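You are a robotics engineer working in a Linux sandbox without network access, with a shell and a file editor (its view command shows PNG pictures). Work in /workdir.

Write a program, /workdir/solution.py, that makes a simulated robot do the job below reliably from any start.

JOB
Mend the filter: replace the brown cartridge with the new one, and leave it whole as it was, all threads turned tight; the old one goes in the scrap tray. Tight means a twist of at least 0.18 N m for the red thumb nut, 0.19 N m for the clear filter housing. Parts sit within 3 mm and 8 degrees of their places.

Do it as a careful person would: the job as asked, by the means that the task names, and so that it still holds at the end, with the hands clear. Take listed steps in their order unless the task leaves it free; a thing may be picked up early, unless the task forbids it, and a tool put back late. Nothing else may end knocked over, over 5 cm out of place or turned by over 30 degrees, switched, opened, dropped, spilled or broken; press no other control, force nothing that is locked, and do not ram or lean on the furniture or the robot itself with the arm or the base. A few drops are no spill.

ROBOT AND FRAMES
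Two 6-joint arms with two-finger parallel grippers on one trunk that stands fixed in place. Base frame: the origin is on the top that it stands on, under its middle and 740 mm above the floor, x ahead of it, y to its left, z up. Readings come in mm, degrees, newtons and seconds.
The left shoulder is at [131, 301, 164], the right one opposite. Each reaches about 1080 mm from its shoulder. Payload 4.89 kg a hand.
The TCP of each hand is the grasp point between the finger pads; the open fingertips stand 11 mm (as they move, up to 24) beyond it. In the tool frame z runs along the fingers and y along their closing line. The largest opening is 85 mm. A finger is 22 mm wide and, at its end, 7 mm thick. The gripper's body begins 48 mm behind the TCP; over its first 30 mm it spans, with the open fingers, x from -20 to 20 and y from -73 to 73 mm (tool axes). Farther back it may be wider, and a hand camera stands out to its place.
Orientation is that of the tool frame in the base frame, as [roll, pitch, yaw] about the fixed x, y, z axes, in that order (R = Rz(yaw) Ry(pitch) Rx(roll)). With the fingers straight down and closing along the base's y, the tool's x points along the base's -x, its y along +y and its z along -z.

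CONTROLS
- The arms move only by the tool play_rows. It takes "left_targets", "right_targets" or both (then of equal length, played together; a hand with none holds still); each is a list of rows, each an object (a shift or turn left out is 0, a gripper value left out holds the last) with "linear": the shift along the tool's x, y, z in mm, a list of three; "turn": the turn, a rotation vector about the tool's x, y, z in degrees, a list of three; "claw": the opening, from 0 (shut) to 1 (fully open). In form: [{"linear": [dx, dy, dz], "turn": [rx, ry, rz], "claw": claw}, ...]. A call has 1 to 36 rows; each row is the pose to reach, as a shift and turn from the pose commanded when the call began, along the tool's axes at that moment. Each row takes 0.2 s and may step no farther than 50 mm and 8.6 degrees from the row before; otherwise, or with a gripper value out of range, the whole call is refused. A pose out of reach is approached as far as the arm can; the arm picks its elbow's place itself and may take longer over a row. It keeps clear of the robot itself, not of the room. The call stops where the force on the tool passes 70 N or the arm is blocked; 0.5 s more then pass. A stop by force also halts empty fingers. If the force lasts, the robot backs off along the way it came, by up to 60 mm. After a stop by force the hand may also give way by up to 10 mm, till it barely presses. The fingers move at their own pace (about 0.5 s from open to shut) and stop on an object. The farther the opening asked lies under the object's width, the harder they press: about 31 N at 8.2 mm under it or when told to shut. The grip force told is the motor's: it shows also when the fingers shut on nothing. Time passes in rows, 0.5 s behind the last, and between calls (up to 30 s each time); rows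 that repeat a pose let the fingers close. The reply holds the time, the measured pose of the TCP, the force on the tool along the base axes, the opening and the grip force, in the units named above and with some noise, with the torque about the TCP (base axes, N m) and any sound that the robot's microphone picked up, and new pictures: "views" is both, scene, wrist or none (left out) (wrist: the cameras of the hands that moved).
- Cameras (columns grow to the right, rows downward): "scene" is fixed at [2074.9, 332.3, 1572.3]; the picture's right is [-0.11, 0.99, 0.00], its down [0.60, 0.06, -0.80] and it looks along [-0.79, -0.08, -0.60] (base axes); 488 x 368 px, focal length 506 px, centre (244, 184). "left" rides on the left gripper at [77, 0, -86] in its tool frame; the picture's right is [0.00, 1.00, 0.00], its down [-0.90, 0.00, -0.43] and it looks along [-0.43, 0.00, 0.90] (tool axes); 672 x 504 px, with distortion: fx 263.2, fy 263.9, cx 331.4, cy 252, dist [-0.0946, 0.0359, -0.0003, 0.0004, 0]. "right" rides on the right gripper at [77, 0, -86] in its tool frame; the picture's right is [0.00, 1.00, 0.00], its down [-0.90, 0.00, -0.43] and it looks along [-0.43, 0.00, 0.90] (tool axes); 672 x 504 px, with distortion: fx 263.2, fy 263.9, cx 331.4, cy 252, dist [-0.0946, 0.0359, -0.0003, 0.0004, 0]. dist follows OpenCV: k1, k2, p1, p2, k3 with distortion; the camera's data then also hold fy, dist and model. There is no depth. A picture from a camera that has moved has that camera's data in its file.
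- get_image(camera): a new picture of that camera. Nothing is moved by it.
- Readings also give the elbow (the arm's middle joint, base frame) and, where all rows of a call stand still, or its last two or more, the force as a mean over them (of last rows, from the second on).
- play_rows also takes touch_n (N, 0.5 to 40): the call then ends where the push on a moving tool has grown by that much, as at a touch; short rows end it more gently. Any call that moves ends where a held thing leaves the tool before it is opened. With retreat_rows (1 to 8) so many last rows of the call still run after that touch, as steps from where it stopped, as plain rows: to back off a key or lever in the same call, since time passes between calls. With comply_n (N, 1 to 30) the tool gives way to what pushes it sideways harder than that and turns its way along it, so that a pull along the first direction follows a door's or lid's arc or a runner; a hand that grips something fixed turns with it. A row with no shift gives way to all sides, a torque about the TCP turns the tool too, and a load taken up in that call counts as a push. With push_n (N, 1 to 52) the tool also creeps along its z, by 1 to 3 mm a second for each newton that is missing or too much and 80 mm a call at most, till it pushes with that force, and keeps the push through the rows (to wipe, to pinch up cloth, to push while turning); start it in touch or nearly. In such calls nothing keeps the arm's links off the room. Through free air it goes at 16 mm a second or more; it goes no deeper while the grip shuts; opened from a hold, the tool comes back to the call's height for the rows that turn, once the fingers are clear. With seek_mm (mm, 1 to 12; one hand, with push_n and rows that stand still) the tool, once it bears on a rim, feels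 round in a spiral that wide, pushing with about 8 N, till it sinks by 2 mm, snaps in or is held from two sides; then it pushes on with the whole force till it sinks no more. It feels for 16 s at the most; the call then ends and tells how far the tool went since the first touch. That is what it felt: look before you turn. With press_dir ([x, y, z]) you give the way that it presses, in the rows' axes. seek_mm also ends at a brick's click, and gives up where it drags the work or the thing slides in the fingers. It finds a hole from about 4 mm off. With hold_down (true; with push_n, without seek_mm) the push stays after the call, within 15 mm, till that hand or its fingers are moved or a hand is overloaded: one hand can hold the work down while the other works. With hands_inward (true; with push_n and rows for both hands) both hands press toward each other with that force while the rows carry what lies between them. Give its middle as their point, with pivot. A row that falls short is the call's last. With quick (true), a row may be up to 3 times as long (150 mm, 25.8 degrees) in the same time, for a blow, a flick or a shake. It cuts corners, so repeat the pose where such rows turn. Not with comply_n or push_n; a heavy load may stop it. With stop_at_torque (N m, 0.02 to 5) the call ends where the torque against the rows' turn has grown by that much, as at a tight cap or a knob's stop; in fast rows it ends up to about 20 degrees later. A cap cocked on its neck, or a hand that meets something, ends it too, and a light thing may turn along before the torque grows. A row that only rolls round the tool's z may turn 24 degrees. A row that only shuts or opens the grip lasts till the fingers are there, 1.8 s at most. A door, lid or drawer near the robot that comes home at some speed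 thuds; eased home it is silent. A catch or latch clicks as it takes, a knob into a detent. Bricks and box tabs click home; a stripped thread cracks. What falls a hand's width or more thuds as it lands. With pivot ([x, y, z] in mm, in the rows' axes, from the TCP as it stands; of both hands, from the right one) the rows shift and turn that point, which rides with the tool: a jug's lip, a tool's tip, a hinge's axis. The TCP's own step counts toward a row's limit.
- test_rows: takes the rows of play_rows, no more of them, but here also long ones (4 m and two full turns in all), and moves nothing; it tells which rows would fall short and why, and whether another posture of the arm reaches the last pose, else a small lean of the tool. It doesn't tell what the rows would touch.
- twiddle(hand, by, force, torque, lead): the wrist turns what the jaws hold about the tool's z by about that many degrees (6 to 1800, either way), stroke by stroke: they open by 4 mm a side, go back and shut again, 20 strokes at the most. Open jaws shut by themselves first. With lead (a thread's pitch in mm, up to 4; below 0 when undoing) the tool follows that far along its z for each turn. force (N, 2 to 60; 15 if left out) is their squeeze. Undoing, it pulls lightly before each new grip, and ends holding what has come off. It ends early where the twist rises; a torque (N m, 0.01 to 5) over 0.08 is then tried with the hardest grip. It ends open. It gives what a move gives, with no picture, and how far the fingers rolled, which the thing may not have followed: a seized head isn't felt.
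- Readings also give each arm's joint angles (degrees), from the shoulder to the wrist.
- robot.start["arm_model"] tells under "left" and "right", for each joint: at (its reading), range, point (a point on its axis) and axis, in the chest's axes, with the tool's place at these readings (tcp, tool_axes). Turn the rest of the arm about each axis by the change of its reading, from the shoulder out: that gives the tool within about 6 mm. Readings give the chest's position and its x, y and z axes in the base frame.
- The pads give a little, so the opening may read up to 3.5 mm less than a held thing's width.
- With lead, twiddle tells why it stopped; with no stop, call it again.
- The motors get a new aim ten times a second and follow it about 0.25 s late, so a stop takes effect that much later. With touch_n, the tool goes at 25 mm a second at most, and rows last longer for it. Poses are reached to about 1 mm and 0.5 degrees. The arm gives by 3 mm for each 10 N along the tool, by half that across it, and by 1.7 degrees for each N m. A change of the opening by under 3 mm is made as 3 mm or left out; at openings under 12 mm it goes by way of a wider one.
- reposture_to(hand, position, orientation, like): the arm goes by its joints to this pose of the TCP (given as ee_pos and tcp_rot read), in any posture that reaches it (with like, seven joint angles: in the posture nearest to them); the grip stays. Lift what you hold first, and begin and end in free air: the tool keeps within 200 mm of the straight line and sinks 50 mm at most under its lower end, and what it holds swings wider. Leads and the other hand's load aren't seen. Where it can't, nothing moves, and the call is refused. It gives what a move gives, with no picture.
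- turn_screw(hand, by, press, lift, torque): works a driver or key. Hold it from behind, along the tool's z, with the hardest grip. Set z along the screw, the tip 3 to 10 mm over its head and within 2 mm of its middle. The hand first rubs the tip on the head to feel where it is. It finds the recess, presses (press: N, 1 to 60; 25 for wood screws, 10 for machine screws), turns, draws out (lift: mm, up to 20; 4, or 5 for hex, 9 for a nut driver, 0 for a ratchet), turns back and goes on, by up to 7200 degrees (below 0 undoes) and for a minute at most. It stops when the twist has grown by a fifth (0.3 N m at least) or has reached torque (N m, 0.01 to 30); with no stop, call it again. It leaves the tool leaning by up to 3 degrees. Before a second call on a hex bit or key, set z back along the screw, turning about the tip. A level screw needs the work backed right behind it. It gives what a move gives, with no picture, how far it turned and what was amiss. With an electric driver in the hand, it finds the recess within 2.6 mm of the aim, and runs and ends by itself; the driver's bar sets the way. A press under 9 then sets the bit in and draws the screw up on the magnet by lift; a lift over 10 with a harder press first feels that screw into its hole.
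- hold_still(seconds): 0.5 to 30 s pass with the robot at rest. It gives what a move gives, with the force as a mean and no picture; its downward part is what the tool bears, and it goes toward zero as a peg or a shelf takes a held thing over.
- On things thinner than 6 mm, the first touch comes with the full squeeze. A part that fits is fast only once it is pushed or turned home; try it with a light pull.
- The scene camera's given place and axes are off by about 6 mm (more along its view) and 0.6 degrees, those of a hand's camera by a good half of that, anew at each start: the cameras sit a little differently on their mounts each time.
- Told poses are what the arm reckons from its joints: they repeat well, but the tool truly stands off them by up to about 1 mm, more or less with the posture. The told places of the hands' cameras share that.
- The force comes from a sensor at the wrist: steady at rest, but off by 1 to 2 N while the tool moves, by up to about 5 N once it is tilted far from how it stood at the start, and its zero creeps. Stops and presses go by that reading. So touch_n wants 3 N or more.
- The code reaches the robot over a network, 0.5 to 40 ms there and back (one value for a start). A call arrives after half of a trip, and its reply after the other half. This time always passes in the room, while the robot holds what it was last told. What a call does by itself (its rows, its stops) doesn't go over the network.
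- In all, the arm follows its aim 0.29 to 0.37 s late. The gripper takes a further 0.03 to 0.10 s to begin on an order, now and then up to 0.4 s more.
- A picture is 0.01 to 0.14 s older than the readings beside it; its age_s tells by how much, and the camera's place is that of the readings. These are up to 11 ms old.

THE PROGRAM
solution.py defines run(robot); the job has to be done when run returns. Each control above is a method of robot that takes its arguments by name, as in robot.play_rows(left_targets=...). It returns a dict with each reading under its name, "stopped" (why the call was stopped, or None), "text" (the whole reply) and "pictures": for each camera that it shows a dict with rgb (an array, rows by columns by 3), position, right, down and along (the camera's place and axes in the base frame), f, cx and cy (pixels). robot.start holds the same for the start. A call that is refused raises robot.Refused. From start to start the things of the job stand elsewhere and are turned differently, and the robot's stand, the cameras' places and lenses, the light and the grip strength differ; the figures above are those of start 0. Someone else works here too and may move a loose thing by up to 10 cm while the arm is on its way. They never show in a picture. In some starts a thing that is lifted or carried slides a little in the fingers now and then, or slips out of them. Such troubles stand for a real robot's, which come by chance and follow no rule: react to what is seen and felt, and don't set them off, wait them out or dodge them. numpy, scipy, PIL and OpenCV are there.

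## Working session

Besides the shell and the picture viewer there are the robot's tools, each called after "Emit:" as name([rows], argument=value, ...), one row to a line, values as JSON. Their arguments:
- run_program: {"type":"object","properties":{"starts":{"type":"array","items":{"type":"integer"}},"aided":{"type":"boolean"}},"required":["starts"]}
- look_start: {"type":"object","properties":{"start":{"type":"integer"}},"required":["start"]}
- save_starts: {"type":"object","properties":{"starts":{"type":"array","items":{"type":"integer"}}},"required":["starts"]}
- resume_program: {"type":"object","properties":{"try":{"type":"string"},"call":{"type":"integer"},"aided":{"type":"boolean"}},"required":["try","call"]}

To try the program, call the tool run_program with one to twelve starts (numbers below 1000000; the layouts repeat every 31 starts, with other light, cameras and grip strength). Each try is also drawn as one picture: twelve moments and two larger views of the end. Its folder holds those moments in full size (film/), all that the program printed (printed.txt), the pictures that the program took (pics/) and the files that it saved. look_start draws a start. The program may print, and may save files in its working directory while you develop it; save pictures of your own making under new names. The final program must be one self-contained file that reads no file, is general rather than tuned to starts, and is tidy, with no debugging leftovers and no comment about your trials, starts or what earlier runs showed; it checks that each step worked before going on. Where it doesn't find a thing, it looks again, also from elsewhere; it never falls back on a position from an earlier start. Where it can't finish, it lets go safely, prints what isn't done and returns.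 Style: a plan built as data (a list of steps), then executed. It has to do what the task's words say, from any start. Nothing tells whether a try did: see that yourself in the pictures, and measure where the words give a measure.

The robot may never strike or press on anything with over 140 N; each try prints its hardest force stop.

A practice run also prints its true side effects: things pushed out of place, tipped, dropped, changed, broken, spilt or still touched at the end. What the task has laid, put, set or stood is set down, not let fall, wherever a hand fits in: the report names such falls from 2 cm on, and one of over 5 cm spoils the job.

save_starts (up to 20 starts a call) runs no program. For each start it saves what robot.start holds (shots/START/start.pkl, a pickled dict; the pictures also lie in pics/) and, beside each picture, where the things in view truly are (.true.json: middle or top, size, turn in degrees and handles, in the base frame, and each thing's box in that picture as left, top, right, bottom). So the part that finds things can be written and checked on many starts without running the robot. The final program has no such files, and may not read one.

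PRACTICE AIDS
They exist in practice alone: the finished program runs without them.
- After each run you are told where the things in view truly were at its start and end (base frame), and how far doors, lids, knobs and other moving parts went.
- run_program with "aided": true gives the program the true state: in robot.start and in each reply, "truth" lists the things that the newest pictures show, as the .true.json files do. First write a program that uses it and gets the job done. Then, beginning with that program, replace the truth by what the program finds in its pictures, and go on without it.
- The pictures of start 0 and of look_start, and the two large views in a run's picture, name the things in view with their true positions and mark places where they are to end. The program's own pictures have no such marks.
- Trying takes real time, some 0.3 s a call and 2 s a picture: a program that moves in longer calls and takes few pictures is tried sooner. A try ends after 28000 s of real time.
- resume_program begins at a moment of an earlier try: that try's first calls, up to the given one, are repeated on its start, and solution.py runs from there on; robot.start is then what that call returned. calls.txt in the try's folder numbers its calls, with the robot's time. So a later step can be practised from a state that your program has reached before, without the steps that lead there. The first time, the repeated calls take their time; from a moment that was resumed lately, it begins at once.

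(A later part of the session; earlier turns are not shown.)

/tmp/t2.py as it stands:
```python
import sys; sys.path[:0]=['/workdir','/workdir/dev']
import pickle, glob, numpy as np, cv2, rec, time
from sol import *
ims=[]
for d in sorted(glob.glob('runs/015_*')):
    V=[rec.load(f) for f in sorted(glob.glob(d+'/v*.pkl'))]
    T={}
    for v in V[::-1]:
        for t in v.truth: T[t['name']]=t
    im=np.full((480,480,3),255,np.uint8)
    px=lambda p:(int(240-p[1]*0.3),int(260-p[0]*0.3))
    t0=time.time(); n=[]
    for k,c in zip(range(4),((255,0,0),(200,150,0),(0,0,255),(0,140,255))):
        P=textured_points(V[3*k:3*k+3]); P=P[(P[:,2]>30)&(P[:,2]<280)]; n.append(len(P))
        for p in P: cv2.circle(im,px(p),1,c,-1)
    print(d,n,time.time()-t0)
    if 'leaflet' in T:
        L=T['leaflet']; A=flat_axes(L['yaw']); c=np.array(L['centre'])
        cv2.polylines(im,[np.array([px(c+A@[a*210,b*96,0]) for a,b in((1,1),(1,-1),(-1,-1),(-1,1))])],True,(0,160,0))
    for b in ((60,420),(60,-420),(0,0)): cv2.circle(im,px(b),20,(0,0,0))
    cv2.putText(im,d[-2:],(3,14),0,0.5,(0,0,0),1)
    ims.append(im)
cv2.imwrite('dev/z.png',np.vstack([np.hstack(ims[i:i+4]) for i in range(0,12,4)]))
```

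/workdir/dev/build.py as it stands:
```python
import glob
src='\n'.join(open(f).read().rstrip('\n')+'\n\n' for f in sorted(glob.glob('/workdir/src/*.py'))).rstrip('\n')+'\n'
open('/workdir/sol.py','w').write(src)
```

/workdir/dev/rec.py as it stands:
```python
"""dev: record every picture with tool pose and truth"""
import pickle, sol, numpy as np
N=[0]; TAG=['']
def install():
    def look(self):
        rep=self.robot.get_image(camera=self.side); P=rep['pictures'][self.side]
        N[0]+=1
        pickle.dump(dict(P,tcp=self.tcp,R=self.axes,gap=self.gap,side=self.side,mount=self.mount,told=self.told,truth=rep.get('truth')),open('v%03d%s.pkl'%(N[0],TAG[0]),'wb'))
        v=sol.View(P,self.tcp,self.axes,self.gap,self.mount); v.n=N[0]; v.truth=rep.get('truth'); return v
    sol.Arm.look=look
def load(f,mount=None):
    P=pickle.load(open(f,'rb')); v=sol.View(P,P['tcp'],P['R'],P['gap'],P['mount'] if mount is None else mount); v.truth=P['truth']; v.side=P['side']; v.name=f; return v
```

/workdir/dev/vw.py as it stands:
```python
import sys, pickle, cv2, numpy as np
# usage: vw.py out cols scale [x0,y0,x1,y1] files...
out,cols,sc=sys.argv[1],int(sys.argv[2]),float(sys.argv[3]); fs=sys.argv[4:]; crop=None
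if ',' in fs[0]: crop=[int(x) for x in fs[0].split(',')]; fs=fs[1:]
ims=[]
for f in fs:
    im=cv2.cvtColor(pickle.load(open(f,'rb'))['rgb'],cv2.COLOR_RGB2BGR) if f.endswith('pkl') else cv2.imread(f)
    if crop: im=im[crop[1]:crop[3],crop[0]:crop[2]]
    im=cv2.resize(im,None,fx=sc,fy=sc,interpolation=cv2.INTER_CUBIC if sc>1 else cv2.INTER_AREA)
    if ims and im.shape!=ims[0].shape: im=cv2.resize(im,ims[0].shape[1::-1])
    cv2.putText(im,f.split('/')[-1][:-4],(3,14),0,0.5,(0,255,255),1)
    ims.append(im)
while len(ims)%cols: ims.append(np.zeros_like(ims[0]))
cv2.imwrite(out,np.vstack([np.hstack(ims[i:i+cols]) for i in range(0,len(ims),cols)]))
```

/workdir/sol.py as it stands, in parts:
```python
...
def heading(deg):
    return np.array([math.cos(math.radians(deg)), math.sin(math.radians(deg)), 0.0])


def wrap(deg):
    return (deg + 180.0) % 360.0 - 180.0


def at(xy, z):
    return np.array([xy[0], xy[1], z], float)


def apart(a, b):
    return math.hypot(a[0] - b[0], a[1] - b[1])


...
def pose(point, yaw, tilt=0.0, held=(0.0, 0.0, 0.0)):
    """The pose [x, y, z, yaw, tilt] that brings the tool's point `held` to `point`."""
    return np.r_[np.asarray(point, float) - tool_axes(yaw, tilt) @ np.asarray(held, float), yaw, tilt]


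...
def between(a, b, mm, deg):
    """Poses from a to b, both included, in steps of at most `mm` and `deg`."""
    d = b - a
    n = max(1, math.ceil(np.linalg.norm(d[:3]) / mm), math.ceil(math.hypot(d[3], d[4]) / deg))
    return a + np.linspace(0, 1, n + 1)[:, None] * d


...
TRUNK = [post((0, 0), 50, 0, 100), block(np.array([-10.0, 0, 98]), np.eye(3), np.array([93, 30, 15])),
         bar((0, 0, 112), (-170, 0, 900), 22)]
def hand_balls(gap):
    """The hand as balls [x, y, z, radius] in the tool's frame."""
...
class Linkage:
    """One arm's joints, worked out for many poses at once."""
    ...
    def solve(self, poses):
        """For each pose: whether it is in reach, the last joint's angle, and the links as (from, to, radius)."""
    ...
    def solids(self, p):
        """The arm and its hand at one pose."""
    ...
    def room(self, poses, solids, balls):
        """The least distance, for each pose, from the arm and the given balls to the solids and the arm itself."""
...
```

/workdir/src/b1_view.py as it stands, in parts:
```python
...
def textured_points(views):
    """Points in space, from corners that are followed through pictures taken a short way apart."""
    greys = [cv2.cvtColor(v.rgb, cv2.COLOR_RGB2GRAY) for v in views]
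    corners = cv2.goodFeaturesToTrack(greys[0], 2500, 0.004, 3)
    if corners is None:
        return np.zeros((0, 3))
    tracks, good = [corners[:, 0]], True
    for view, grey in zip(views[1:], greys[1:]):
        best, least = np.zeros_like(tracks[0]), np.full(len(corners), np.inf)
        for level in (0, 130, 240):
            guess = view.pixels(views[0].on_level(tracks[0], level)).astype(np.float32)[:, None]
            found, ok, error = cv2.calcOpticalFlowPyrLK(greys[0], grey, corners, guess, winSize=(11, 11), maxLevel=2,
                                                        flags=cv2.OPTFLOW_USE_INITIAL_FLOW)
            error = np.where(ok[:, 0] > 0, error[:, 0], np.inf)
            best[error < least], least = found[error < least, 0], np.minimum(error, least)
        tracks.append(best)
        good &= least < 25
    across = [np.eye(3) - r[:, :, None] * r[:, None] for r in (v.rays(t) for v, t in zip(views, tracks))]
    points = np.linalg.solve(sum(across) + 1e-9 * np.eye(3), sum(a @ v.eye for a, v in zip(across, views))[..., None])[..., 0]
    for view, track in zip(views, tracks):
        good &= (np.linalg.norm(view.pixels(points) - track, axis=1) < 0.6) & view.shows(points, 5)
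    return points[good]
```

View /workdir/dev/z.png

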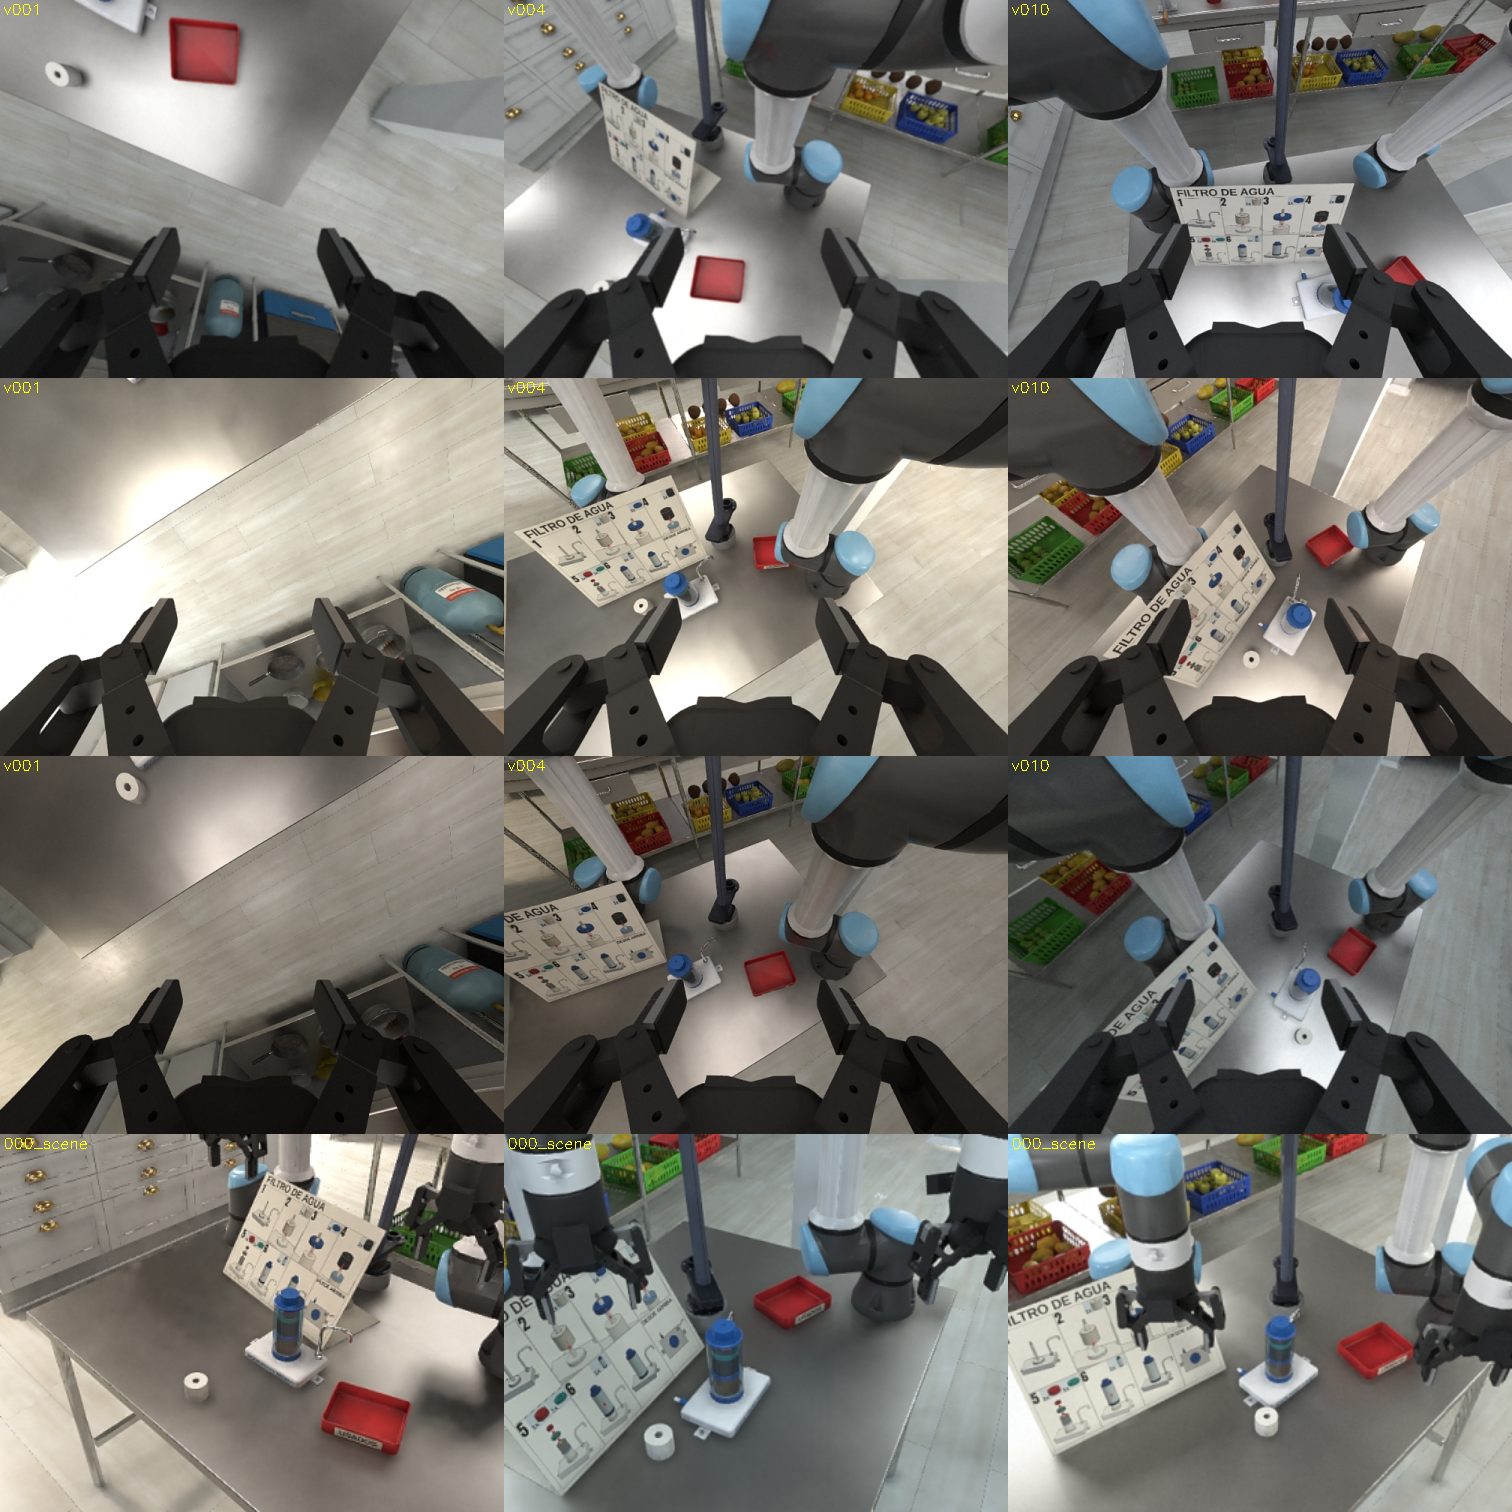

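```bash
cd /workdir; sed -i 's/\.astype(np.float32)\[:, None\]/.astype(np.float32).reshape(-1, 1, 2)/' src/b1_view.py; python3 dev/build.py; python3 /tmp/t2.py
```

```text
runs/015_start62 [0, 49, 20, 130] 0.7549948692321777
runs/015_start63 [13, 87, 0, 84] 0.5330109596252441
runs/015_start66 [408, 75, 156, 42] 0.9074552059173584
runs/015_start67 [2, 166, 0, 62] 1.088965892791748
runs/015_start70 [280, 82, 99, 32] 0.6720304489135742
runs/015_start73 [140, 51, 0, 77] 0.5426106452941895
runs/015_start77 [0, 74, 0, 150] 0.611677885055542
runs/015_start80 [0, 151, 3, 54] 0.46503543853759766
runs/015_start81 [17, 157, 79, 140] 0.5474269390106201
runs/015_start86 [0, 313, 141, 31] 0.5348584651947021
runs/015_start88 [2, 73, 0, 169] 0.6861953735351562
runs/015_start90 [16, 256, 187, 85] 0.42623186111450195
```

View /workdir/dev/z.png

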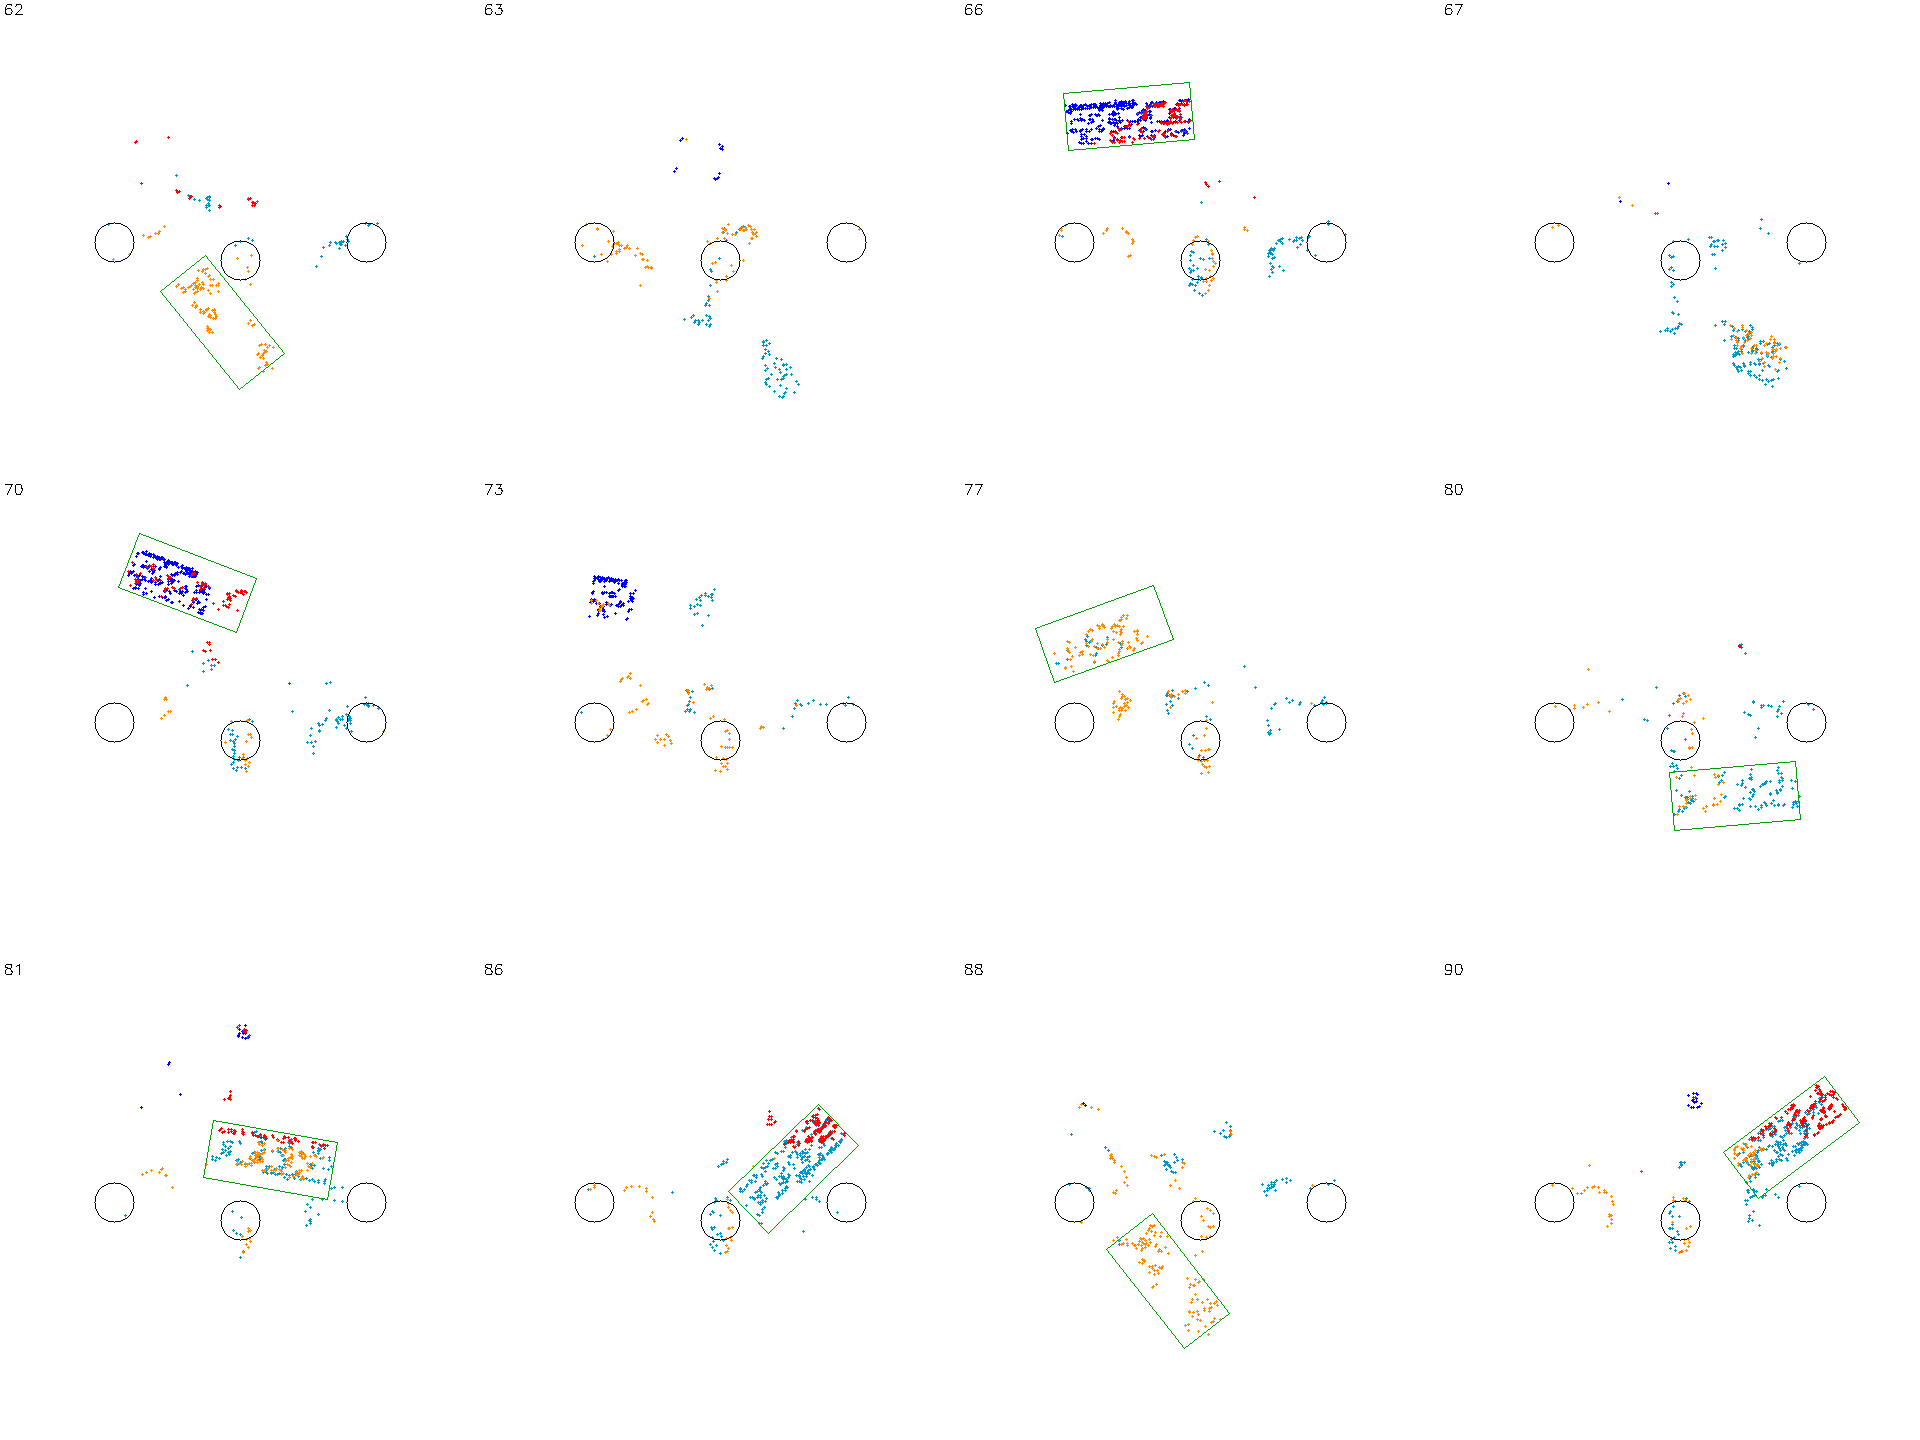

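```bash
cd /workdir; cat > /tmp/t4.py <<'E'
import sys; sys.path[:0]=['/workdir','/workdir/dev']
import pickle, glob, numpy as np, cv2, rec, time
from sol import *
np.set_printoptions(precision=0,suppress=True,linewidth=200)
for s in (63,67,73,77,62,66,80):
    st=pickle.load(open(f'shots/{s%31}/start.pkl','rb'))
    P=pickle.load(open(f'runs/015_start{s}/v013c.pkl','rb')); side=P['side']; L=Linkage(st,side)
    F=[t for t in P['truth'] if 'housing' in t['name']][0]['centre'][:2]
    d=L.base[:2]-F; y0=180+wrap(math.degrees(math.atan2(d[1],d[0]))-180)
    ps=np.array([pose(at(F,z),y0+dy,tilt) for dy,tilt,z in ((0,25,380),(0,0,300),(-90,0,230),(90,0,230),(0,0,230),(100,30,230))])
    ok,roll,links=L.solve(ps)
    print(s,side,F,round(y0),P['told'],P['tcp'],ok,roll,L.room(ps,[],hand_balls(66)),L.room(ps,TRUNK,hand_balls(66)))
E
python3 /tmp/t4.py; cat runs/015_start63/printed.txt | tail -5; python3 dev/vw.py dev/z.png 3 0.75 runs/015_start62/v01[3-8]*.pkl runs/015_start86/v01[3-8]*.pkl
```

```text
           ~~~~~~~~~~~~^^
Refused: row 1 steps farther than a row can; nothing movedTraceback (most recent call last):
  File "/tmp/t4.py", line 7, in <module>
    P=pickle.load(open(f'runs/015_start{s}/v013c.pkl','rb')); side=P['side']; L=Linkage(st,side)
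                  ~~~~^^^^^^^^^^^^^^^^^^^^^^^^^^^^^^^^^^^^^
FileNotFoundError: [Errno 2] No such file or directory: 'runs/015_start63/v013c.pkl'
```

View /workdir/dev/z.png

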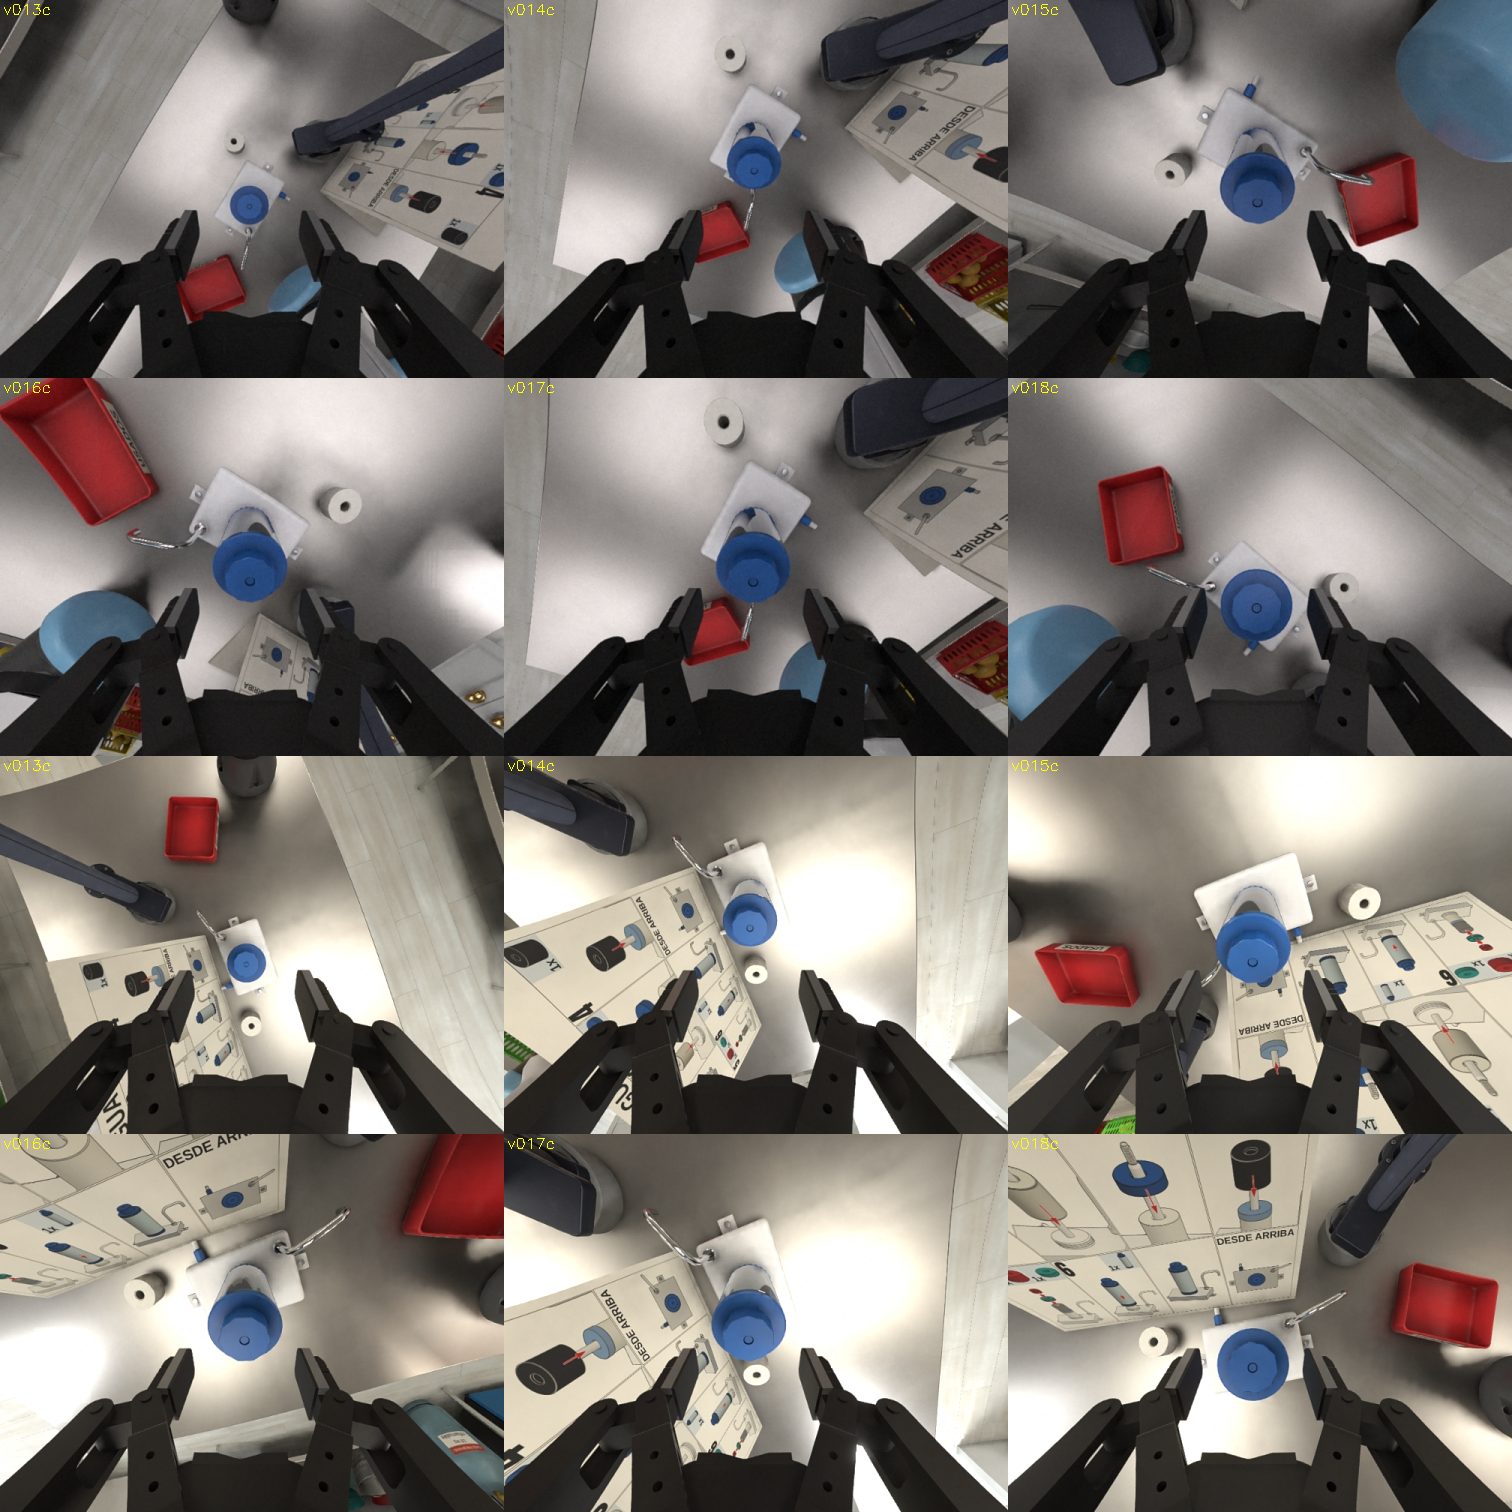

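```bash
cd /workdir; cat > /tmp/t4.py <<'E'
import sys; sys.path[:0]=['/workdir','/workdir/dev']
import pickle, glob, numpy as np, cv2, rec, time, json
from sol import *
np.set_printoptions(precision=0,suppress=True,linewidth=200)
for s in (63,67,73,77,62,66,80):
    st=pickle.load(open(f'shots/{s%31}/start.pkl','rb'))
    T={}
    for c in ('scene','left','right'):
        for th in json.load(open(f'shots/{s%31}/pics/000_{c}.true.json'))['things']: T[th['name']]=th
    F=np.array(T['clear filter housing']['centre'][:2])
    LL={k:Linkage(st,k) for k in ('left','right')}
    side=max(LL,key=lambda s:-abs(apart(F,LL[s].base)-500)); L=LL[side]
    d=L.base[:2]-F; y0=180+wrap(math.degrees(math.atan2(d[1],d[0]))-180)
    ps=np.array([pose(at(F+[150,0],420),180,20)]+[pose(at(F,z),y0+dy,tilt) for dy,tilt,z in ((0,25,380),(0,0,300),(-90,0,230),(90,0,230),(0,0,230),(100,30,230))])
    ok,roll,links=L.solve(ps)
    print(s,side,F,round(y0),ok,roll,L.room(ps,[],hand_balls(66)),L.room(ps,TRUNK,hand_balls(66)))
    o=LL['left' if side=='right' else 'right']
    print('   ',L.room(between(ps[0],ps[1],40,10),TRUNK,hand_balls(66)), L.room(ps,o.solids(pose(at(o.base+420*heading(-o.sense*10),590),180)),hand_balls(66)))
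E
python3 /tmp/t4.py; python3 dev/vw.py dev/z.png 2 1 runs/015_start63/film/*11*.png runs/015_start77/film/*11*.png; ls runs/015_start63/film
```

```text
63 left [ 85. -85.] 93 [ True  True  True  True  True  True  True] [  48.  -12.  -15. -105.   75.  -15.   68.] [ 93.  81.  84.  84.  84.  84. 100.] [93. 81. 73. 59. 58. 59. 73.]
    [93. 92. 91. 90. 89. 87. 86. 84. 83. 81.] [ 93.  -8.  84.  84.  84.  84. 100.]
67 left [  50. -120.] 89 [ True  True  True  True  True  True  True] [  53.  -11.  -14. -104.   76.  -14.   70.] [ 94.  81.  84.  84.  84.  84. 100.] [94. 81. 47. 32. 32. 32. 72.]
    [94. 93. 92. 91. 90. 89. 87. 86. 84. 83. 81.] [ 91. -13.  75.  76.  76.  84.  65.]
73 right [130. 100.] 262 [ True  True  True  True  True  True  True] [  45.  -11.  -15.   75. -105.  -15. -103.] [93. 81. 84. 84. 84. 84. 66.] [93. 81. 84. 84. 84. 84. -9.]
    [93. 92. 91. 90. 89. 87. 86. 84. 83. 81.] [ 93. -24.  81.  76.  76.  84.  66.]
77 right [130. 100.] 262 [ True  True  True  True  True  True  True] [  45.  -11.  -15.   75. -105.  -15. -103.] [93. 81. 84. 84. 84. 84. 66.] [93. 81. 84. 84. 84. 84. -9.]
    [93. 92. 91. 90. 89. 87. 86. 84. 83. 81.] [ 93. -23.  81.  77.  77.  84.  66.]
62 right [191.  92.] 256 [ True  True  True  True  True  True  True] [  41.  -11.  -15.   75. -105.  -15. -103.] [92. 81. 84. 84. 84. 84. 66.] [92. 81. 84. 84. 84. 84. 37.]
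    [92. 91. 90. 89. 88. 86. 84. 83. 81.] [92. 24. 84. 84. 84. 84. 66.]
66 right [230.   0.] 248 [ True  True  True  True  True  True  True] [  31.  -13.  -17.   73. -107.  -17. -104.] [91. 81. 84. 84. 84. 84. 66.] [91. 81. 84. 84. 84. 84. 66.]
    [91. 89. 88. 87. 85. 84. 82. 81.] [91. 81. 84. 84. 84. 84. 66.]
80 right [120.   0.] 262 [ True  True  True  True  True  True  True] [  38.  -13.  -18.   72. -108.  -18. -104.] [92. 80. 84. 84. 84. 84. 66.] [92. 80. 77. 41. 77. 63. -3.]
    [92. 91. 90. 89. 88. 86. 85. 83. 82. 80.] [92. 72. 84. 84. 84. 84. 66.]
00_0s.png
01_5s.png
02_5s.png
03_10s.png
04_16s.png
05_21s.png
06_21s.png
07_26s.png
08_32s.png
09_40s.png
10_40s.png
11_40s.png
```

```bash
cd /workdir; python3 dev/vw.py dev/z.png 3 3 250,170,420,330 runs/015_start62/v01[5-8]*.pkl runs/015_start86/v01[78]*.pkl; python3 - <<'E'
import pickle,glob
for f in sorted(glob.glob('/workdir/runs/015_start62/v018c.pkl')):
    P=pickle.load(open(f,'rb'))
    for t in P['truth']: print(t)
E
```

```text
{'name': 'new cartridge', 'centre': [192.0, -47.0, 20.0], 'size': [48.0, 48.0, 40.0], 'yaw': 134.0, 'tilt': 0, 'foot_top_z': [0.0, 40.0]}
{'name': 'blue spacer ring', 'centre': [191.0, 92.0, 83.0], 'size': [50.0, 50.0, 11.0], 'yaw': 45.0, 'tilt': 0, 'foot_top_z': [78.0, 89.0]}
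{'name': 'black carbon block', 'centre': [191.0, 92.0, 108.0], 'size': [48.0, 48.0, 38.0], 'yaw': 45.0, 'tilt': 0, 'foot_top_z': [89.0, 127.0]}
{'name': 'teal pressure disc', 'centre': [191.0, 92.0, 132.0], 'size': [48.0, 48.0, 11.0], 'yaw': 45.0, 'tilt': 0, 'foot_top_z': [127.0, 138.0]}
{'name': 'clear filter housing', 'centre': [191.0, 92.0, 107.0], 'size': [66.0, 64.0, 161.0], 'yaw': 45.0, 'tilt': 0, 'foot_top_z': [26.0, 187.0]}
{'name': 'brown cartridge', 'centre': [191.0, 92.0, 58.0], 'size': [48.0, 48.0, 40.0], 'yaw': 45.0, 'tilt': 0, 'foot_top_z': [38.0, 78.0]}
{'name': 'filter scrap', 'top': [338.0, 280.0, 4.0], 'size': [144.0, 114.0], 'yaw': 9.0}
{'name': 'scrap tray', 'centre': [338.0, 280.0, 18.0], 'size': [150.0, 120.0, 35.0], 'yaw': 9.0, 'tilt': 0, 'foot_top_z': [0.0, 35.0]}
{'name': 'leaflet', 'centre': [-208.0, 59.0, 133.0], 'size': [420.0, 193.0, 265.0], 'yaw': 39.0, 'tilt': 0, 'foot_top_z': [0.0, 265.0]}
```

View /workdir/dev/z.png

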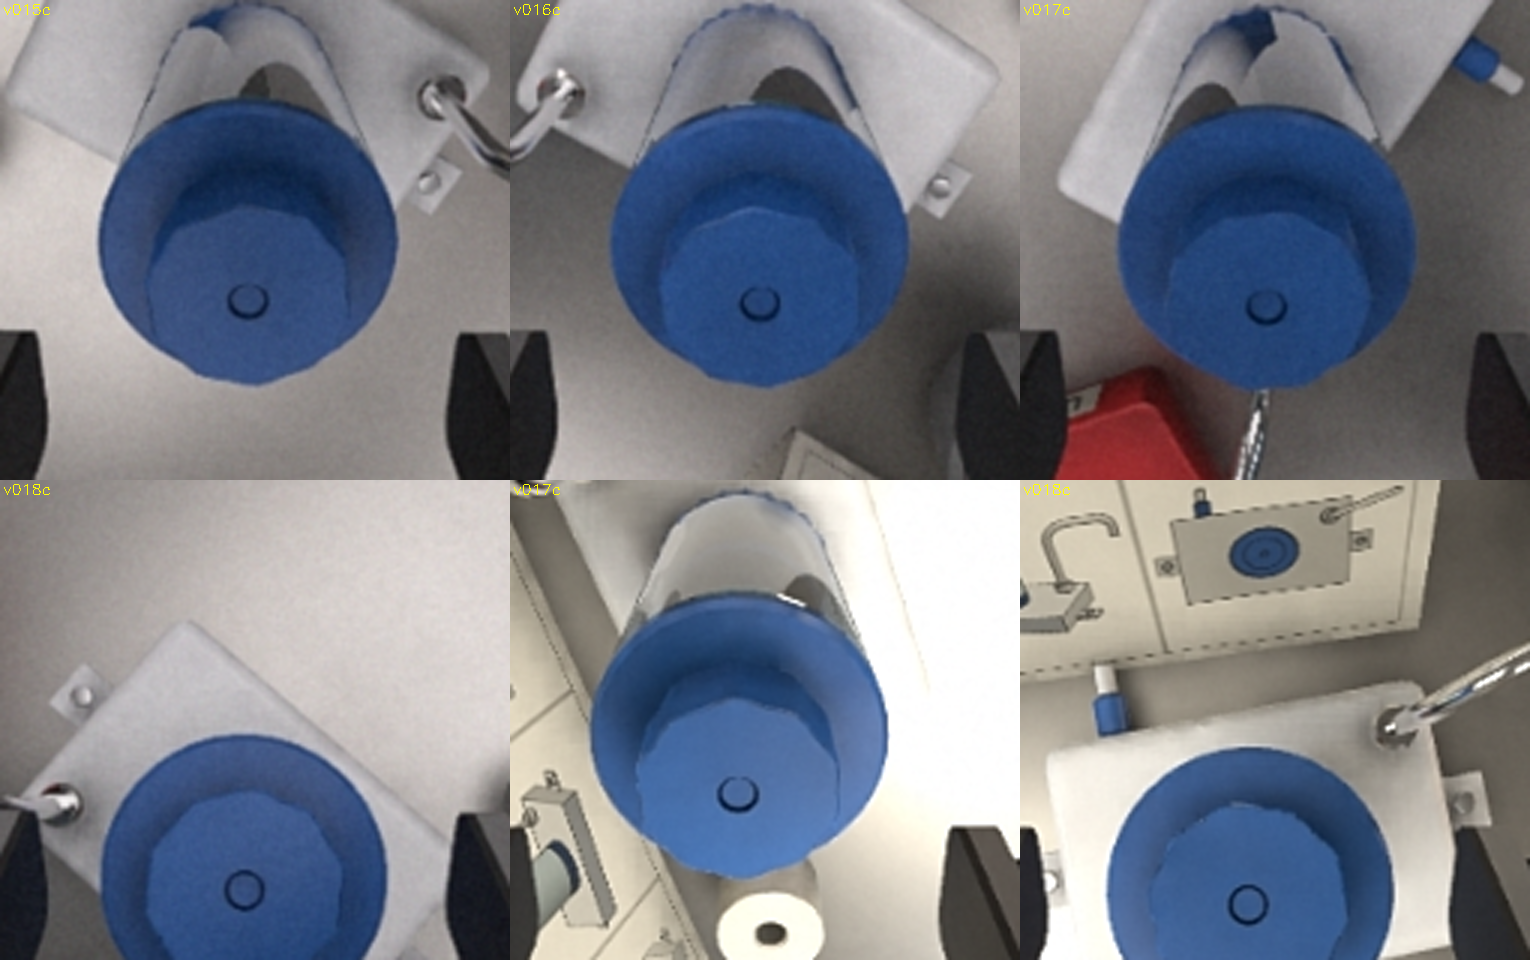

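```bash
cd /workdir; ls runs/00[5-9]* runs/01[0-3]* | grep -v film | tr '\n' ' ' | cut -c1-3000; echo; cat runs/012_start3/solution.py; cat runs/011_start3/solution.py; cat runs/010_start3/solution.py
```

```text
runs/005_start3: b0.pkl b1.pkl b2.pkl b3.pkl calls.txt pics printed.txt solution.py  runs/006_start3: c0.pkl c1.pkl c2.pkl c3.pkl c4.pkl c5.pkl calls.txt pics printed.txt solution.py  runs/007_start3: calls.txt d0.pkl d1.pkl d2.pkl d3.pkl d4.pkl d5.pkl d6.pkl d7.pkl d8.pkl d9.pkl p_carbon.pkl p_disc.pkl p_nut.pkl pics printed.txt solution.py  runs/008_start3: calls.txt e0.pkl e1.pkl e10.pkl e11.pkl e2.pkl e3.pkl e4.pkl e5.pkl e6.pkl e7.pkl e8.pkl e9.pkl p_spacer.pkl pics printed.txt solution.py  runs/009_start3: calls.txt f_carbon.pkl f_disc.pkl f_nut.pkl f_spacer.pkl pics printed.txt solution.py  runs/010_start3: calls.txt f_carbon.pkl f_disc.pkl f_nut.pkl f_spacer.pkl pics printed.txt solution.py  runs/011_start3: calls.txt pics printed.txt solution.py  runs/012_start3: calls.txt g0.pkl g1.pkl pics printed.txt solution.py  runs/013_start3: calls.txt h0.pkl h1.pkl h2.pkl m0.pkl m1.pkl m2.pkl m3.pkl m4.pkl m5.pkl pics printed.txt solution.py 

import sys; sys.path.insert(0,'/workdir/dev')
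from lib import *
def run(robot):
    F=np.array([226,-14.])
    h=Hand(robot,'left'); h.take(robot.hold_still(seconds=0.5))
    def S(n=None): tr(robot.get_image(camera='scene'),n)
    def roll(deg,pitch,step=20,**k):
        n=int(math.ceil(abs(deg)/step))
        h.play([{'turn':[0,0,deg*i/n],'linear':[0,0,pitch*deg/360*i/n]} for i in range(1,n+1)],**k)
    def sh(t): print(t,h.p,'yaw %.0f'%h.yaw,'f',h.f,'tz',h.tq[2],'gap',h.gap,(h.rep['stopped'] or '')[30:60])
    h.claw(60); h.go([*F,260]); h.go([*F,260],down(180)); H=[423,-13]
    h.go([*H,260]); h.go([*H,168],step=15); h.claw(0); sh('got'); h.go([*H,340]); h.go([*F,340]); h.go([*F,325]); h.pic('g0')
    h.go([*F,185],step=5,touch_n=4); sh('down'); S(['housing']); h.pic('g1')
    roll(-60,0,push_n=5); sh('back'); S(['housing'])
    roll(180,3,push_n=5); sh('first'); S(['housing'])
    for i in range(10):
        h.claw(54); roll(-180,0,step=24); h.claw(0)
        roll(180,3,step=12,stop_at_torque=0.1); sh('fwd %d'%i); S(['housing'])
        if h.rep['stopped']: break
    h.claw(54); roll(-120,0,step=24); h.claw(0); sh('  grip')
    for i in range(18):
        h.play([{'turn':[0,0,4]}]*2); print('%.0f:%.2f'%(h.yaw,h.tq[2]),end=' ')
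    S(['housing']); print([k for k in h.rep])
import sys; sys.path.insert(0,'/workdir/dev')
from lib import *
def run(robot):
    F=np.array([226,-14.])
    h=Hand(robot,'left'); h.take(robot.hold_still(seconds=0.5))
    def S(n=None): tr(robot.get_image(camera='scene'),n)
    def roll(deg,pitch,step=20,**k):
        n=int(math.ceil(abs(deg)/step))
        h.play([{'turn':[0,0,deg*i/n],'linear':[0,0,pitch*deg/360*i/n]} for i in range(1,n+1)],**k)
    def sh(t): print(t,'t',h.rep['t'],h.p,'yaw %.1f'%h.yaw,'f',h.f,'tz',h.tq[2],(h.rep['stopped'] or '')[:60])
    sh('start')
    roll(180,1.25,push_n=4); sh('first')
    for i in range(16):
        h.claw(44); roll(-180,0,step=24); h.claw(0); sh('  grip')
        roll(180,1.25,step=12,stop_at_torque=0.08); sh('fwd %d'%i)
        if h.rep['stopped']: break
    S(['nut'])
    h.claw(44); roll(-120,0,step=24); h.claw(0); sh('  grip')
    for i in range(30):
        h.play([{'turn':[0,0,4]}]*2); sh('tight')
    S(['nut','disc']); print(h.rep['text'][-200:])
import sys; sys.path.insert(0,'/workdir/dev')
from lib import *
def run(robot):
    F=np.array([226,-14.])
    h=Hand(robot,'left'); h.take(robot.hold_still(seconds=0.5))
    def S(n=None): tr(robot.get_image(camera='scene'),n)
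    h.claw(66); h.go(h.p+[0,0,160],step=20); h.go([*F,260],down(180))
    def put(xy,z,z1,name,yaw=180):
        h.go([*xy,260],down(yaw),claw=66/85); h.go([*xy,z+20]); h.go([*xy,z],step=10); h.claw(0); h.go([*xy,260]); h.go([*F,260],down(180)); h.go([*F,z+155]); h.go([*F,z+155]); h.pic('f_'+name)
        h.go([*F,z1-8],step=4,touch_n=4); h.show(name); S([name])
    put([400,-109],26,104,'spacer',225); h.claw(66); h.go([*F,260])
    put([300,-170],36,125,'carbon'); h.claw(66); h.go([*F,260])
    put([220,-160],25,152,'disc'); h.claw(66); h.go([*F,260])
    put([151,-140],27,165,'nut')
    def roll(deg,pitch,step=20,**k):
        n=int(math.ceil(abs(deg)/step))
        h.play([{'turn':[0,0,deg*i/n],'linear':[0,0,pitch*deg/360*i/n]} for i in range(1,n+1)],**k)
    roll(-60,0,push_n=4); h.show('back'); S(['nut'])
    for i in range(16):
        roll(180,1.25,push_n=4,stop_at_torque=0.12); h.show('fwd %d'%i)
        if h.rep['stopped']: break
        if i%4==0: S(['nut'])
        h.claw(44); h.go([*F,h.p[2]],down(240),ang=8) if i==0 else roll(-180,0,step=24); h.claw(0)
    h.take(robot.hold_still(seconds=0.5)); print(h.rep['text']); S(['nut'])
```

```bash
cd /workdir; python3 dev/vw.py dev/z.png 4 2 215,130,455,400 runs/007_start3/p_*.pkl runs/008_start3/p_*.pkl runs/010_start3/f_*.pkl runs/012_start3/g0.pkl runs/008_start3/e[279].pkl; python3 -c "
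import pickle; P=pickle.load(open('runs/010_start3/f_nut.pkl','rb')); print({k:(v if k!='rgb' else 0) for k,v in P.items() if k!='truth'})"
```

```text
{'position': array([149.4, -14.3, 267.1]), 'right': array([-0.0056,  1.    , -0.0024]), 'down': array([0.9017, 0.0061, 0.4325]), 'along': array([ 4.325e-01,  2.000e-04, -9.017e-01]), 'f': 263.2, 'cx': 331.4, 'cy': 252.0, 'fy': 263.9, 'dist': array([-0.0946,  0.0359, -0.0003,  0.0004,  0.    ]), 'model': 'radial', 'age_s': 0.021, 'rgb': 0, 'tcp': array([226.2, -14.1, 181.5]), 'R': array([[-0.99998477, -0.00523291,  0.00175444],
       [-0.00523596,  0.99998479, -0.00173617],
       [-0.00174533, -0.00174533, -0.99999695]]), 'gap': 30.4}
```

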